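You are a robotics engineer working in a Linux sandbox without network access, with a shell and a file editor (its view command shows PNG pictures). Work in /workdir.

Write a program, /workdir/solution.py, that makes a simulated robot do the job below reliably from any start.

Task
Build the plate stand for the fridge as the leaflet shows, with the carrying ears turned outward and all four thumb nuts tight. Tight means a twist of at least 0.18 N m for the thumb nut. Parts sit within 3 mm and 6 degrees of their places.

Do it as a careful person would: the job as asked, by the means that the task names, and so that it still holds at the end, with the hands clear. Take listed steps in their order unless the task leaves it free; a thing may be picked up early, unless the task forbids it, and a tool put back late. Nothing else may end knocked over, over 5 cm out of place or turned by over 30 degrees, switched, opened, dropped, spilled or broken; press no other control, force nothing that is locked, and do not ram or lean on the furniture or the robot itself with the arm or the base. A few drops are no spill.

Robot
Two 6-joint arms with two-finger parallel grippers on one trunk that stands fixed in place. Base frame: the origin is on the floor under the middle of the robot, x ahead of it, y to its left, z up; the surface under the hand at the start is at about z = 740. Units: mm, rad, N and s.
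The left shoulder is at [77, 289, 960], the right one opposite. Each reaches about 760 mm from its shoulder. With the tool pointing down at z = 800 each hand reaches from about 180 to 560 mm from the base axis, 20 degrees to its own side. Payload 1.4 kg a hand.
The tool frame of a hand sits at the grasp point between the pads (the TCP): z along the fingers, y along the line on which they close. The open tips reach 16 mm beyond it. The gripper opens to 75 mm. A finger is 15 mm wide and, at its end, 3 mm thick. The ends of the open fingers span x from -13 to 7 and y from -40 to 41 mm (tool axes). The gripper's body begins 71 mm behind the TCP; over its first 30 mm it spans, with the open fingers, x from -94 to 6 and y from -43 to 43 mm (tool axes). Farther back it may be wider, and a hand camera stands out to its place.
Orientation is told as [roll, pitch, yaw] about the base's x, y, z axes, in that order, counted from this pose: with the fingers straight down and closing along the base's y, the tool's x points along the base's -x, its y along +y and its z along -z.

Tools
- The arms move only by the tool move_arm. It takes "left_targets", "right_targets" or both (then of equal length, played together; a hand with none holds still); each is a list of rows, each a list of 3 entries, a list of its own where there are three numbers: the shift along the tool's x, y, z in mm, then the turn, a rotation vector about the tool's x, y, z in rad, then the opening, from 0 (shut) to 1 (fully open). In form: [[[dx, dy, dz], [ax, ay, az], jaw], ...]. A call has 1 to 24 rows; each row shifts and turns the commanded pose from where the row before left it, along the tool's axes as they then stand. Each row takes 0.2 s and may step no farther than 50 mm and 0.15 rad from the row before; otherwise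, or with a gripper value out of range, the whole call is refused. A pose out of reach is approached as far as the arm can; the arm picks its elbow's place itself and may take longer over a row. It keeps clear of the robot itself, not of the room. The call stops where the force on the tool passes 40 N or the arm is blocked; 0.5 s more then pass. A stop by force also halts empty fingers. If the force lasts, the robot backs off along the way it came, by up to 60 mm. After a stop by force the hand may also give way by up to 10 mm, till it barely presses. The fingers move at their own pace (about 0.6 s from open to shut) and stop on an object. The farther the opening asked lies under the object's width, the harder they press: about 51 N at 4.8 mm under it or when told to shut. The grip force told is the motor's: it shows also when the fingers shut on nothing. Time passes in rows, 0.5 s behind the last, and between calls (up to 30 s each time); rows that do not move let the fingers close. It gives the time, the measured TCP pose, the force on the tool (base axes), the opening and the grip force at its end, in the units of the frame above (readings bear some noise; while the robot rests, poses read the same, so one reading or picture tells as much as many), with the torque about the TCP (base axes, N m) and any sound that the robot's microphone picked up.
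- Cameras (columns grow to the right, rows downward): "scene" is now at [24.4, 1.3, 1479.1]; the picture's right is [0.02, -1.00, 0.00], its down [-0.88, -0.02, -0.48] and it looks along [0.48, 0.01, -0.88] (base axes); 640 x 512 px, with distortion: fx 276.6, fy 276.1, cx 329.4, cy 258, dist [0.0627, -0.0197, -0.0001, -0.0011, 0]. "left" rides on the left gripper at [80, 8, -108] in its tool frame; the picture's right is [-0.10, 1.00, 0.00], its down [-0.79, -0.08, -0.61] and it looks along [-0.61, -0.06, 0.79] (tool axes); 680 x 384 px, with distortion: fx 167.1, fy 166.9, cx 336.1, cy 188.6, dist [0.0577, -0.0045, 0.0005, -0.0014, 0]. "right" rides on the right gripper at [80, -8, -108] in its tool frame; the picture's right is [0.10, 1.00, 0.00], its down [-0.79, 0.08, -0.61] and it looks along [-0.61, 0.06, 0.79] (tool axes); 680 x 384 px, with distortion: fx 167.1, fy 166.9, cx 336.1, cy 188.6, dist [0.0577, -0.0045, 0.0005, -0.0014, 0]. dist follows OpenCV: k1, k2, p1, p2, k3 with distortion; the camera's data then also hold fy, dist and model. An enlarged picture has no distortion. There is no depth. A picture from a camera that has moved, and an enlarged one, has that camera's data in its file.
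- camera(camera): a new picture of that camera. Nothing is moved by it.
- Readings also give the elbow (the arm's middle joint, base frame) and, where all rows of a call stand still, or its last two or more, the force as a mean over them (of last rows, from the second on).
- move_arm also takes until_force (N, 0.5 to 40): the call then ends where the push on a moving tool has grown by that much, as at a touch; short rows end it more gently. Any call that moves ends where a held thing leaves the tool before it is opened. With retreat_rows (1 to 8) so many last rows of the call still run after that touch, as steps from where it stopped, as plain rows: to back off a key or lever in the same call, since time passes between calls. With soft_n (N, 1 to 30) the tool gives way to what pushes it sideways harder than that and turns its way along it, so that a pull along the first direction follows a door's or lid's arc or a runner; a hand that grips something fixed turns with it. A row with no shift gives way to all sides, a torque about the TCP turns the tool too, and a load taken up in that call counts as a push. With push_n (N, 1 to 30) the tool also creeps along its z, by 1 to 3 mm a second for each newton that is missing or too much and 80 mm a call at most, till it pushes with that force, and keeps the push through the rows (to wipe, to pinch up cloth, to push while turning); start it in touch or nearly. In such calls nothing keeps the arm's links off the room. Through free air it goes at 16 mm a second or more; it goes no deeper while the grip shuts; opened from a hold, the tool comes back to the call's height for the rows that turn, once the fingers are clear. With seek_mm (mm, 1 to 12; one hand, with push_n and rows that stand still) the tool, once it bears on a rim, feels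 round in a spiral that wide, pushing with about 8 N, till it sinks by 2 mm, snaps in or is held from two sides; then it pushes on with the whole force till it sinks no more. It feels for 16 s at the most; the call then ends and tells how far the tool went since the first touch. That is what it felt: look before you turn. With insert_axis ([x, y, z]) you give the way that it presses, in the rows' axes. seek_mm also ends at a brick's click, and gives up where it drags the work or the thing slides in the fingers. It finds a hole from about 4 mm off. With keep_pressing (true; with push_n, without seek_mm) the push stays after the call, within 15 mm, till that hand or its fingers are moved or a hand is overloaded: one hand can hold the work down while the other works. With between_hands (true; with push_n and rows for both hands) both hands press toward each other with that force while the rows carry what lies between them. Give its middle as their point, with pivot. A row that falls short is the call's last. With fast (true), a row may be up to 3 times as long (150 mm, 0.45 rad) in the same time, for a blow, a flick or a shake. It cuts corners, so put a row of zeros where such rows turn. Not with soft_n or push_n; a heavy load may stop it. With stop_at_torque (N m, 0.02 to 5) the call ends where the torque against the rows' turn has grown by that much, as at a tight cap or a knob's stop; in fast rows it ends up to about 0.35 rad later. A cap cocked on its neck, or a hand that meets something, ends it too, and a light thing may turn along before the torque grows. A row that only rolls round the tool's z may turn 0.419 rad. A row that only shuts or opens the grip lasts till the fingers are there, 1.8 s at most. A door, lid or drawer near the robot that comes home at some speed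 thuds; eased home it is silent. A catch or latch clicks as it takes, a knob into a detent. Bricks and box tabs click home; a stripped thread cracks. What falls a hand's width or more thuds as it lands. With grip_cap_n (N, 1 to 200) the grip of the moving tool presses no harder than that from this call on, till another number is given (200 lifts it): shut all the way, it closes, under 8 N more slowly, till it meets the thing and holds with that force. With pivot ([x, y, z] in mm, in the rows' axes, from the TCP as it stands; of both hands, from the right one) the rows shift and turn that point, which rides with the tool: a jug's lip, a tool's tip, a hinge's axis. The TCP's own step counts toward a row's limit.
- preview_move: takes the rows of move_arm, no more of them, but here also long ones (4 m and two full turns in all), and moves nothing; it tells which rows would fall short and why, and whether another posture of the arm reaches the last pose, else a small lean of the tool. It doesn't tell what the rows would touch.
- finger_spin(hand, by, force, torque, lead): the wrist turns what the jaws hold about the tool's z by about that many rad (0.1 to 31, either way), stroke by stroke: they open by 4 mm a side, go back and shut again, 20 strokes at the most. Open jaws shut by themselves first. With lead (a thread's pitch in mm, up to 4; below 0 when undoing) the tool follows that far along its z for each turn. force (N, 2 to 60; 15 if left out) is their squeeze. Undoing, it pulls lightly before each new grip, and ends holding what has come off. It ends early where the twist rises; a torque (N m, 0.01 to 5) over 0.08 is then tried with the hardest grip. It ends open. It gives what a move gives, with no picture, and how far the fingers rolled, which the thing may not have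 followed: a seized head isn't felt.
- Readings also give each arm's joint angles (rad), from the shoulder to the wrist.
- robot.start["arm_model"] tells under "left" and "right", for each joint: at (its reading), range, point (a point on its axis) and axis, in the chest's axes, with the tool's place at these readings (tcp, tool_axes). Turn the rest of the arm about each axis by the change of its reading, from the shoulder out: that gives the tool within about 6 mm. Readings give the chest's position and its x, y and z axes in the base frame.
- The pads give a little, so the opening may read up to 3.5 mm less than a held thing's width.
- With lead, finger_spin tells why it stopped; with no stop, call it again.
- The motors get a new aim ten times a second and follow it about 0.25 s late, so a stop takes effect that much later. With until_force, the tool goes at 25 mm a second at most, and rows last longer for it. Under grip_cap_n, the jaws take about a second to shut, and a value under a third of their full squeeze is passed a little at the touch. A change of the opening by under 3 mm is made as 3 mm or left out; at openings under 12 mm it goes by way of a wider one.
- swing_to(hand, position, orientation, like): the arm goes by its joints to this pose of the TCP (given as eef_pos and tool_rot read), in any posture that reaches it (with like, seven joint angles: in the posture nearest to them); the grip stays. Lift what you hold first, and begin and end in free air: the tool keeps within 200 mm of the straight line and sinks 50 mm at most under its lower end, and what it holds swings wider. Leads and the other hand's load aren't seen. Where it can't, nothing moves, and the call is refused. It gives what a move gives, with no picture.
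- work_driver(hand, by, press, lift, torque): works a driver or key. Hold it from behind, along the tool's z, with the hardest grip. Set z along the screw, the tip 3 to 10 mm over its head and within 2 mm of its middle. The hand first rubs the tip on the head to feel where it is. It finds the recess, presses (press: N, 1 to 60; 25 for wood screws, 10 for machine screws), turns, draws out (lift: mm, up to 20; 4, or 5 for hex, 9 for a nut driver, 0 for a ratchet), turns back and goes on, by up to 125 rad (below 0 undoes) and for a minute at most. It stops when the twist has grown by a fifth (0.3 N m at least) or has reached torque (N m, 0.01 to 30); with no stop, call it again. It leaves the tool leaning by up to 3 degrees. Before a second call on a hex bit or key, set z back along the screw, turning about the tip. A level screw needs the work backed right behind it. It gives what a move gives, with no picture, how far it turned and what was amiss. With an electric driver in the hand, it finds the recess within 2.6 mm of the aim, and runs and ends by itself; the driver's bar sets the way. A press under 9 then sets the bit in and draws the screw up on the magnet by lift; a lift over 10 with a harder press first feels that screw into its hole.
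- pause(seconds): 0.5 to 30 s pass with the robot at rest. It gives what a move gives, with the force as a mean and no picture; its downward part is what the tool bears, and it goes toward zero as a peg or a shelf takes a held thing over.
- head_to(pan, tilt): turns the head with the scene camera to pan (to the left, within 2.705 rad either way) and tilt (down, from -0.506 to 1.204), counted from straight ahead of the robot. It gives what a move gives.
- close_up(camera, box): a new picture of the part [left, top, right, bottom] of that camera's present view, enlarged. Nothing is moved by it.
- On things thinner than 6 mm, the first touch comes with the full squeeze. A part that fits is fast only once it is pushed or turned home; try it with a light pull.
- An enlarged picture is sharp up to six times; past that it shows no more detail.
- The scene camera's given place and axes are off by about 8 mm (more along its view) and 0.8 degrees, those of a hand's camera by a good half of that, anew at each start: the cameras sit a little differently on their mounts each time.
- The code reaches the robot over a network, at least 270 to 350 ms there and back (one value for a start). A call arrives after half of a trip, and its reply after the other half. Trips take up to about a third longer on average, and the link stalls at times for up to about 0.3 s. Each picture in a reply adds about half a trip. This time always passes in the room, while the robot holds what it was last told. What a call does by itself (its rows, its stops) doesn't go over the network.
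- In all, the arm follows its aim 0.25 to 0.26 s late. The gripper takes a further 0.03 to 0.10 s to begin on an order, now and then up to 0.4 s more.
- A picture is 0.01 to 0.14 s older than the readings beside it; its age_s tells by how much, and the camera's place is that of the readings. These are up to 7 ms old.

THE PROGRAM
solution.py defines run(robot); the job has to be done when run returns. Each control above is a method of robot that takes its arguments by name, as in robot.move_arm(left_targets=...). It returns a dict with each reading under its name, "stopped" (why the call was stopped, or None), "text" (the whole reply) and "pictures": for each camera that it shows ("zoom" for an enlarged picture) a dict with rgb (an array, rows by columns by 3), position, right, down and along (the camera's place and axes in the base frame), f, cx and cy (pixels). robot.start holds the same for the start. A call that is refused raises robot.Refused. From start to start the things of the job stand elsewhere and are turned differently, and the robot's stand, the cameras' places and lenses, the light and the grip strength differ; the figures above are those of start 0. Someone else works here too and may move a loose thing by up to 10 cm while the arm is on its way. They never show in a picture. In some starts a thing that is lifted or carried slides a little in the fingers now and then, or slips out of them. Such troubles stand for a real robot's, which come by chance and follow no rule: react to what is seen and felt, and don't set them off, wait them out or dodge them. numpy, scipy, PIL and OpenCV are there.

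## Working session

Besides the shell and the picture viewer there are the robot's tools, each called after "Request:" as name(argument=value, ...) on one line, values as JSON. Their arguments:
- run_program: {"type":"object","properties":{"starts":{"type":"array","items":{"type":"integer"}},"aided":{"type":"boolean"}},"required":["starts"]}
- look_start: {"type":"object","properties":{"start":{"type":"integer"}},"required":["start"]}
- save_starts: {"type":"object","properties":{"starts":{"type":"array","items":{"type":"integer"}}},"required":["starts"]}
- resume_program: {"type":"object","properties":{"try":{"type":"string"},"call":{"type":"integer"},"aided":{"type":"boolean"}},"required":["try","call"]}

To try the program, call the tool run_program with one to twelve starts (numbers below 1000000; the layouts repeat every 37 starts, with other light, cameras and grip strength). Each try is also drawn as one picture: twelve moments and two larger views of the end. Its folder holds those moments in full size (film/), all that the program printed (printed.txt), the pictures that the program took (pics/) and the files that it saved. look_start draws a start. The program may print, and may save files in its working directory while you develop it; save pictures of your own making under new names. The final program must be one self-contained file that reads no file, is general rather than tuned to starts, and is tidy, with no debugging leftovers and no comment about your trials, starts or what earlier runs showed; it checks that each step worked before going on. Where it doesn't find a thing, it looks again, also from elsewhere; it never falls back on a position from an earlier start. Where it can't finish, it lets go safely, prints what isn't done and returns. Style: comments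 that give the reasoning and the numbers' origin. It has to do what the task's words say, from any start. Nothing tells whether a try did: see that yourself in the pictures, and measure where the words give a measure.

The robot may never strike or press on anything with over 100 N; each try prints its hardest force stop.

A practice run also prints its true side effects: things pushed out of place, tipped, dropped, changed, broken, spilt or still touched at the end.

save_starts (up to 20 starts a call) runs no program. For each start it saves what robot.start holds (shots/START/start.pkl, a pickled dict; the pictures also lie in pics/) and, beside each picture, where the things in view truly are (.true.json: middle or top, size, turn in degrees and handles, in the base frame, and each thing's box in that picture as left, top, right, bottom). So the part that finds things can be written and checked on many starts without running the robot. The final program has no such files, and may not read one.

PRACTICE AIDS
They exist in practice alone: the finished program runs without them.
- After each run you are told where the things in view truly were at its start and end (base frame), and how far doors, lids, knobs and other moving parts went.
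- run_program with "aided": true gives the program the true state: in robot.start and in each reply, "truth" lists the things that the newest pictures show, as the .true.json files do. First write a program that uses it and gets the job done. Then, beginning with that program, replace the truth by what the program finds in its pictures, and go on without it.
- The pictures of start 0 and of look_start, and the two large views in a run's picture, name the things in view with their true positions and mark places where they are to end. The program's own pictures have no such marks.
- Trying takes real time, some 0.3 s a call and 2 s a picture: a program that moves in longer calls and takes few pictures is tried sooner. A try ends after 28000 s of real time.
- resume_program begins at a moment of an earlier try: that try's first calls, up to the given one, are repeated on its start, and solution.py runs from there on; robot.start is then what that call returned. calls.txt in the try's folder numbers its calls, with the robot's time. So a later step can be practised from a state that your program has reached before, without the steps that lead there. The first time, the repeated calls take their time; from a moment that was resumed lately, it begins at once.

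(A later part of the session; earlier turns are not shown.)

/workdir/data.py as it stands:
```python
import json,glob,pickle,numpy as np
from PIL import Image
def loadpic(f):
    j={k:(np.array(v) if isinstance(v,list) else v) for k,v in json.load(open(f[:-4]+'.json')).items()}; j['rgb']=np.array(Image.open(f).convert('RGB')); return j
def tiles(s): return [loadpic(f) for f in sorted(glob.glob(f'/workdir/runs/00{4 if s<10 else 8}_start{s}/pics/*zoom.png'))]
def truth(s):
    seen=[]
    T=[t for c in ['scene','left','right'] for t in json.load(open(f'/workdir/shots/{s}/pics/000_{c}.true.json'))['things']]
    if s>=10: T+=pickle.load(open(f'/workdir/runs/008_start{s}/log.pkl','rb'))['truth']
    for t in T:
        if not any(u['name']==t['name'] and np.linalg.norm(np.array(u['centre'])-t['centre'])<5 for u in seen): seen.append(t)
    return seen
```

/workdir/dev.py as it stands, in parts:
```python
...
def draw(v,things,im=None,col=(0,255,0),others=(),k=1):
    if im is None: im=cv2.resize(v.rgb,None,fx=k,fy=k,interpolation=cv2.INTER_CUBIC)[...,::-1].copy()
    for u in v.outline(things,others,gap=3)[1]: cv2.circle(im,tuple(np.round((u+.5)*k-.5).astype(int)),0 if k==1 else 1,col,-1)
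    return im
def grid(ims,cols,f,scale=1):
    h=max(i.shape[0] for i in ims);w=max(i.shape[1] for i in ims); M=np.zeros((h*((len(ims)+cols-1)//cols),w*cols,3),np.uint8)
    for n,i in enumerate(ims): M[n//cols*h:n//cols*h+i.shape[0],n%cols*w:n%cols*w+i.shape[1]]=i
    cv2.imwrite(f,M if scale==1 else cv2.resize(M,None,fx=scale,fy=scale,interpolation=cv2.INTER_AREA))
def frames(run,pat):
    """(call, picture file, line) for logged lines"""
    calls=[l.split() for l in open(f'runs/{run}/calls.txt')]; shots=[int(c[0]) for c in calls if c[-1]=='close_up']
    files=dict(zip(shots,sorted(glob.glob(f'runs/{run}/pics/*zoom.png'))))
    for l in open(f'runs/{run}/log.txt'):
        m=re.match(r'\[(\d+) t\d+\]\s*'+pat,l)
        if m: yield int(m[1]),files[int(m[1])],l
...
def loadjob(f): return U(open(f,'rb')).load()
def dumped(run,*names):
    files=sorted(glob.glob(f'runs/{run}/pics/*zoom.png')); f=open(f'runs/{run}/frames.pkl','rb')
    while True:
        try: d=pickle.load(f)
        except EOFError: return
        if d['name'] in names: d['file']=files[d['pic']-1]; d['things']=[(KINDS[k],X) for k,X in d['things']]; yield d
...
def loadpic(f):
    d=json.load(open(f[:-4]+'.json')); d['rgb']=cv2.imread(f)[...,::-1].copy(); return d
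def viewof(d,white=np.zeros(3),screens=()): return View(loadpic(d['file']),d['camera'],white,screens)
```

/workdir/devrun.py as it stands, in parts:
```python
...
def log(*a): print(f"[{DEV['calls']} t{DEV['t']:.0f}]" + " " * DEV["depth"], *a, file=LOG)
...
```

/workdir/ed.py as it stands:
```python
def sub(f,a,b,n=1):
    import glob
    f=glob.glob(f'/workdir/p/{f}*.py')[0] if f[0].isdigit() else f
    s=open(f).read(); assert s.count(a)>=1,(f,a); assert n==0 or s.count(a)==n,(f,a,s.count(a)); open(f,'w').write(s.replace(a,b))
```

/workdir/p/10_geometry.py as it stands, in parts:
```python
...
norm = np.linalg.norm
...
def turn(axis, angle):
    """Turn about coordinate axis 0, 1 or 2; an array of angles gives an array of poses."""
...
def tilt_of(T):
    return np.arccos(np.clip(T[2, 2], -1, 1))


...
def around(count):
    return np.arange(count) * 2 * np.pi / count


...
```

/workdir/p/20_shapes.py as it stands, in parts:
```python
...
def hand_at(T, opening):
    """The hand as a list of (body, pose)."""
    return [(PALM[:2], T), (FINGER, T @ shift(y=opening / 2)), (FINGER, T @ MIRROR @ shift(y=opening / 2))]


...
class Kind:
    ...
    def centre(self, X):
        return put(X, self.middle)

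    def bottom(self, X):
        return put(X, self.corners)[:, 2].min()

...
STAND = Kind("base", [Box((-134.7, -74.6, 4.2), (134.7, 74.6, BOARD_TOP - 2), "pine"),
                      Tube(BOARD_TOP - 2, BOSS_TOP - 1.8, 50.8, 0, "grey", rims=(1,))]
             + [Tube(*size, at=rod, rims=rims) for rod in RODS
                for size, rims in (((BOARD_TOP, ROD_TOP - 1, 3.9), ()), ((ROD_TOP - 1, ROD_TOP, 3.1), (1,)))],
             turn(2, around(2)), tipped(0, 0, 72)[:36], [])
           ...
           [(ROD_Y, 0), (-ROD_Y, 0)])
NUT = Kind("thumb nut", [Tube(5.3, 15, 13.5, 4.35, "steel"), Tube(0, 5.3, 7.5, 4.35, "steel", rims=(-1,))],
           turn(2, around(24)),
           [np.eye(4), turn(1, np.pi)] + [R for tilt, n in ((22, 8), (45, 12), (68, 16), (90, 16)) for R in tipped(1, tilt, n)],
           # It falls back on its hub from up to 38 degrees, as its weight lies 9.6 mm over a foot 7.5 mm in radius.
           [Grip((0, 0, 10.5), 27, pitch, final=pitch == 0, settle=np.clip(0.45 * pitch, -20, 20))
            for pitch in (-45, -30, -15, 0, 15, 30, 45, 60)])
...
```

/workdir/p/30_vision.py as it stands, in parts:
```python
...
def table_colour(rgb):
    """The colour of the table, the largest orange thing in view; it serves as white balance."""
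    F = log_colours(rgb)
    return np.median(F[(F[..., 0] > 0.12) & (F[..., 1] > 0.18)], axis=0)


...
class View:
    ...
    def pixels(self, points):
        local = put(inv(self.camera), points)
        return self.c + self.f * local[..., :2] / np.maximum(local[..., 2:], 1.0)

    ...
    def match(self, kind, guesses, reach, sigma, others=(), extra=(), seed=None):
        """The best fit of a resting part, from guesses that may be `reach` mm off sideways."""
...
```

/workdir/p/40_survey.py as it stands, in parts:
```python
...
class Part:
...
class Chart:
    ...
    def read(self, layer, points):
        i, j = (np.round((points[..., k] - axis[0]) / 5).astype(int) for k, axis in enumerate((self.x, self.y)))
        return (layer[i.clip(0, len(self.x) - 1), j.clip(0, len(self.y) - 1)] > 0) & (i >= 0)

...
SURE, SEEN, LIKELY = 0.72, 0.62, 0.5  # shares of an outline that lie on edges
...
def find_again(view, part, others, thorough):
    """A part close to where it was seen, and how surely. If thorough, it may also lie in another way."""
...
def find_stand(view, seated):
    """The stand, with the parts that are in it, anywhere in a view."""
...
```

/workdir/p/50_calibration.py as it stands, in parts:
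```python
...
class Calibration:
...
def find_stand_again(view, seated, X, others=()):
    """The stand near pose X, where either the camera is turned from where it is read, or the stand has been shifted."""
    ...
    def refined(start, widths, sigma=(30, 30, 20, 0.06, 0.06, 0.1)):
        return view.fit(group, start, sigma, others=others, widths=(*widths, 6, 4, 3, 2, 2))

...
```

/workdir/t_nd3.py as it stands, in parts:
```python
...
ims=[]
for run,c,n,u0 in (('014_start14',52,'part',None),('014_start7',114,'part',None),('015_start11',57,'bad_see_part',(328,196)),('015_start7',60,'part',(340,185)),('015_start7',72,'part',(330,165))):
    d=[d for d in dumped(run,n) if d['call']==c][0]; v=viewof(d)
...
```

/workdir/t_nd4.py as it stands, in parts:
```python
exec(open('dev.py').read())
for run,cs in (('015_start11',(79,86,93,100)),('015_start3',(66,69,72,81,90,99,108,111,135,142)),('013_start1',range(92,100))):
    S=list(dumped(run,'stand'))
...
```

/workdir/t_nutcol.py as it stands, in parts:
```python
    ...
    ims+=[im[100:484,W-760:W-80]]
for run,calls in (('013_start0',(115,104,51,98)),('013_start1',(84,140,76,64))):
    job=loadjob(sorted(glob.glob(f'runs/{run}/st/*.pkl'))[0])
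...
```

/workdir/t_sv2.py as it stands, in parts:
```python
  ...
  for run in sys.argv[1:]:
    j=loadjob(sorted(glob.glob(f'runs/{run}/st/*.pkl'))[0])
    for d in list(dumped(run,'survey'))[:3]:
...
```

```bash
cd /workdir; cat p/50_calibration.py; grep -n "stand \|cal " runs/015_start17/log.txt | cut -c1-200
```

```text
# ------------------------------------------------------------------------------- calibration

class Calibration:
    """A Kalman filter for what the readings get wrong, and for where the stand is.

    The world is the frame in which the table is level at TABLE. Each picture of the stand ties
    one camera to it; the fingertips tie a hand's camera to its tool.
    """

    ARM = {"left": 0, "right": 18}  # each has 6 numbers for its foot, its joints and its camera's mount
    SCENE, STAND = slice(36, 42), slice(42, 45)
    # Spreads: as given for the cameras; the wrist's last joints are off by the most, 2 to 6 degrees.
    SPREAD = 2 * ([4] * 3 + [0.003] * 3 + [0.012, 0.012, 0.012, 0.03, 0.05, 0.05] + [4] * 3 + [0.008] * 3) \
        + [8] * 3 + [0.014] * 3 + [0] * 3
    PLAY = 0.002  # of a joint, unseen by its motor (rad)

    def __init__(self, mounts, head):
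        self.mounts, self.head = mounts, head
        self.x, self.P = np.zeros(45), np.diag(np.square(self.SPREAD))

    def part(self, side, k, x=None):
        start = self.ARM[side] + 6 * k
        return (self.x if x is None else x)[start:start + 6]

    def foot(self, side, x=None):
        shoulder = shift(60, 300 * SIDES[side], 960)
        return shoulder @ twist(self.part(side, 0, x)) @ inv(shoulder)

    def tool(self, side, q, x=None):
        return self.foot(side, x) @ forward(SIDES[side], q + self.part(side, 1, x))

    def camera(self, name, q=None, x=None):
        if name == "scene":
            return self.head @ twist((self.x if x is None else x)[self.SCENE])
        return self.tool(name, q, x) @ self.mounts[name] @ twist(self.part(name, 2, x))

    def stand(self, x=None):
        x, y, yaw = (self.x if x is None else x)[self.STAND]
        return shift(x, y, TABLE) @ turn(2, yaw)

    def move_stand(self, X, mm=200.0):
        """The stand is now thought to be at X, give or take so many mm."""
        self.x[self.STAND] = X[0, 3], X[1, 3], yaw_of(X)
        self.P[self.STAND, self.STAND] += np.diag(np.square([mm, mm, mm / 130]))

    def update(self, residual, noise, side=None):
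        """Moves the estimate so that residual(x) gets small, unless that is unlikely (over 6 sigma)."""
        x = self.x
        for _ in range(2):
            r = residual(x)
            J = np.column_stack([(residual(x + 1e-5 * e) - r) / 1e-5 for e in np.eye(len(x))])
            joints = self.part(side, 1, J.T).T * self.PLAY if side else np.zeros((len(r), 1))
            S = J @ self.P @ J.T + noise + joints @ joints.T
            gain, miss = self.P @ J.T @ np.linalg.inv(S), r + J @ (self.x - x)
            x = self.x - gain @ miss
        if miss @ np.linalg.solve(S, miss) > 36:
            return False
        self.x, self.P = x, self.P - gain @ S @ gain.T
        return True

    def saw_stand(self, name, q, camera, fit):
        """Takes in a fit of the stand that was made with the camera thought to be at `camera`."""
        def residual(x):
            return untwist(inv(fit.frame) @ camera @ inv(self.camera(name, q, x)) @ self.stand(x) @ inv(fit.X) @ fit.frame)

        # Neighbouring edge points share their errors, so a fit is worth about a fifth of what it claims.
        noise = np.linalg.inv(0.2 * fit.info + np.diag([1e-4] * 3 + [1] * 3)) + np.diag(np.square([0.3] * 3 + [0.001] * 3))
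        if name == "scene":
            return self.update(residual, noise)
        start = self.ARM[name] + 6
        self.P[start:start + 6, start:start + 6] += np.eye(6) * 0.0005 ** 2  # the errors drift with the posture
        return self.update(residual, noise, name)

    def saw_fingertips(self, side, pictures, opening):
        """Finds the two open fingertips in pictures of the same box. They are dark in all of them."""
        view = View(pictures[0], self.mounts[side] @ twist(self.part(side, 2)), np.zeros(3))
        light = cv2.GaussianBlur(np.max([p["rgb"].mean(2) / p["rgb"].mean() for p in pictures], axis=0), (0, 0), 0.7)
        grid = np.dstack(np.meshgrid(*map(np.arange, view.size)))
        for y in (1, -1):
            tip = np.array([5.2, y * (opening / 2 + 1), 14.7])  # the rounded corner that the camera sees
            apex, root = view.pixels([tip, (-6, y * (opening / 2 + 4), -20)])
            window = norm(grid - apex, axis=2) < 12 * view.scale(tip)
            dark = window & (light < np.mean(np.percentile(light[window], [8, 70])))
            _, labels, stats, _ = cv2.connectedComponentsWithStats(np.uint8(dark))
            finger = grid[labels == 1 + stats[1:, 4].argmax()]
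            ahead = finger @ unit(apex - root)
            seen = (finger[ahead > ahead.max() - 1.5].mean(0) + unit(apex - root) - view.c) / view.f

            def residual(x):
                local = put(inv(self.mounts[side] @ twist(self.part(side, 2, x))), tip)
                return local[:2] / local[2] - seen

            self.update(residual, np.eye(2) * 0.003 ** 2)


def find_stand_again(view, seated, X, others=()):
    """The stand near pose X, where either the camera is turned from where it is read, or the stand has been shifted."""
    group = [(STAND.body, np.eye(4)), *seated]
    eye, middle = view.camera, put(X, (0, 0, BOARD_TOP))

    def refined(start, widths, sigma=(30, 30, 20, 0.06, 0.06, 0.1)):
        return view.fit(group, start, sigma, others=others, widths=(*widths, 6, 4, 3, 2, 2))

    def with_camera_turned(roll):
        rolled = eye @ turn(2, roll) @ inv(eye)
        score, step = view.slide([(body, rolled @ X @ Y) for body, Y in group], int(min(0.16 * view.f, 150)))
        was, now = (unit(np.r_[view.pixels(put(rolled, middle)) + s - view.c, view.f]) for s in (0, step))
        return score, eye @ twist(np.r_[0, 0, 0, np.cross(was, now)]) @ inv(eye) @ rolled @ X

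    fit = refined(X, (10,), (8, 8, 8, 0.03, 0.03, 0.03))
    if fit.good < SEEN:
        starts = [start for _, start in sorted(map(with_camera_turned, np.arange(-0.12, 0.13, 0.03)), key=lambda t: -t[0])[:3]]
        starts.append(view.match(STAND, [X @ turn(2, yaw) for yaw in (0, 0.05, -0.05, 0.1, -0.1)], 60, LEVEL, others, seated).X)
        fit = max([fit] + [refined(start, widths) for start in starts for widths in ((8,), (16, 12, 10, 8))], key=lambda f: f.good)
    return fit


3:[10 t34]  stand left [0.57 0.9  0.91] local [-0.32  0.16  0.22  0.01  0.08  0.  ] err [-13.24  -3.78   0.22] tilt 0 dyaw -0.1
5:[12 t40]  stand left [0.81 0.81 0.8 ] local [-0.48 -0.08  0.98 -0.03  0.    0.05] err [-15.05  -2.23   0.98] tilt 0 dyaw -0.1
7:[14 t44]  stand left [0.86 0.86 0.84] local [-0.3   0.84  0.75  0.21  0.06  0.14] err [-16.26  -3.01   0.74] tilt 0 dyaw 0.3
9:[16 t50]  stand left [0.77 0.77 0.77] local [-1.02  0.4   1.35  0.17  0.06  0.17] err [-16.27  -1.95   1.35] tilt 0 dyaw 0.4
10:[16 t50] cal left [ 5.41  1.47 -1.7   0.15 -0.13  0.02 -0.    0.01  0.01  5.31 -0.49  1.97  3.8  -1.08 -5.62 -0.03 -0.32  0.23]
13:[19 t60]   TROUBLE in see_stand the base isn't where it was [0.34 0.36 0.33 0.25 0.36 0.36]
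```

```bash
cd /workdir; export OMP_NUM_THREADS=1; cat > t_s17.py <<'E'
exec(open('dev.py').read())
D=list(dumped('015_start17','stand','bad_see_stand')); d=D[-1]; X=D[-2]['things'][0][1]
v=viewof(d,table_colour(loadpic(d['file'])['rgb'])); 
f=find_stand_again(v,[],X); print(f.good,v.f)
im=draw(v,[(STAND.body,X)],col=(255,0,0)); draw(v,[(STAND.body,f.X)],im,col=(0,0,255))
g=find_stand(v,[]); print(g.good); draw(v,[(STAND.body,g.X)],im,col=(0,255,0))
cv2.imwrite('tmp/m.jpg',np.vstack([im,np.uint8(255*np.dstack([v.colours['pine'],v.colours['grey'],v.colours['wood']]))]))
E
python3 t_s17.py
```

```text
0.39096212 354.5
0.67110926
```

View /workdir/tmp/m.jpg

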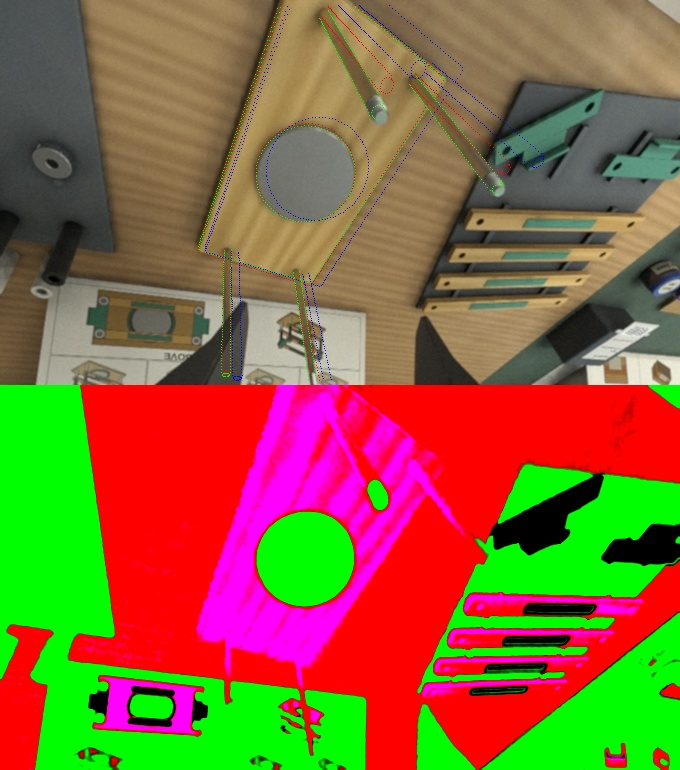

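```bash
cd /workdir; export OMP_NUM_THREADS=1; python3 - <<'E'
exec(open('ed.py').read())
sub('50','''key=lambda f: f.good)
    return fit
''','''key=lambda f: f.good)
    if fit.good < SEEN:
        # If the camera is shifted and turned at once, the board may fit while the rods' tops lie far off.
        tilts = [turn(2, a) @ turn(0, 0.08) @ turn(2, -a) for a in around(8)]
        fit = max([fit] + [refined(start @ tilt, (10, 8)) for start in (fit.X, starts[0], starts[-1]) for tilt in tilts], key=lambda f: f.good)
    return fit
''')
E
time python3 t_s17.py; cat > t_np.py <<'E'
# find_again on nut close-ups, from the prior that the run had
exec(open('dev.py').read())
ims=[]
for run in ('014_start14','014_start7','015_start7','015_start11','015_start3','013_start1','013_start0'):
    j=loadjob(sorted(glob.glob(f'runs/{run}/st/*.pkl'))[0]); last=[]; picks={}
    for l in open(f'runs/{run}/log.txt'):
        m=re.match(r'\[(\d+) t\d+\]\s*PICK (\w+) (.*) \[(.*)\]',l)
        if m: picks[int(m[1])]=(m[2],m[3],np.array(m[4].split(),float))
    for d in dumped(run,'survey','closer','part','bad_see_part'):
        if d['name'] in ('part','bad_see_part'):
            c=max(k for k in picks if k<d['call']); side,name,at=picks[c]
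            Xs=[X for k,X in last if k is NUT and norm(NUT.centre(X)-at)<15]
            if name=='thumb nut' and Xs:
                v=viewof(d,j.rig.whites[side],[(b,X) for (b,_),X in zip(hand_at(np.eye(4),0),d['screens'])]); t=time.time()
                X,good=find_again(v,Part(NUT,Xs[0]),[],True)
                txt='%s %d %.2f T%d z%.0f %.1fs'%(run[4:],d['call'],good,np.degrees(tilt_of(X)),NUT.bottom(X),time.time()-t)
                u=v.pixels(NUT.centre(Xs[0])).astype(int).clip((120,120),(560,264)); v.rgb=np.uint8(255*(v.rgb/255)**0.7); im=draw(v,[(NUT.body,X)],col=(0,0,255))[u[1]-120:u[1]+120,u[0]-120:u[0]+120].copy()
                cv2.putText(im,txt,(2,14),0,0.42,(0,255,255)); ims.append(im)
        if d['things']: last=d['things']
grid(ims,7,'tmp/m.jpg')
E
python3 t_np.py
```

```text
0.7260598 354.5
0.67110926
real	0m4.702s
user	0m4.330s
sys	0m0.369s
```

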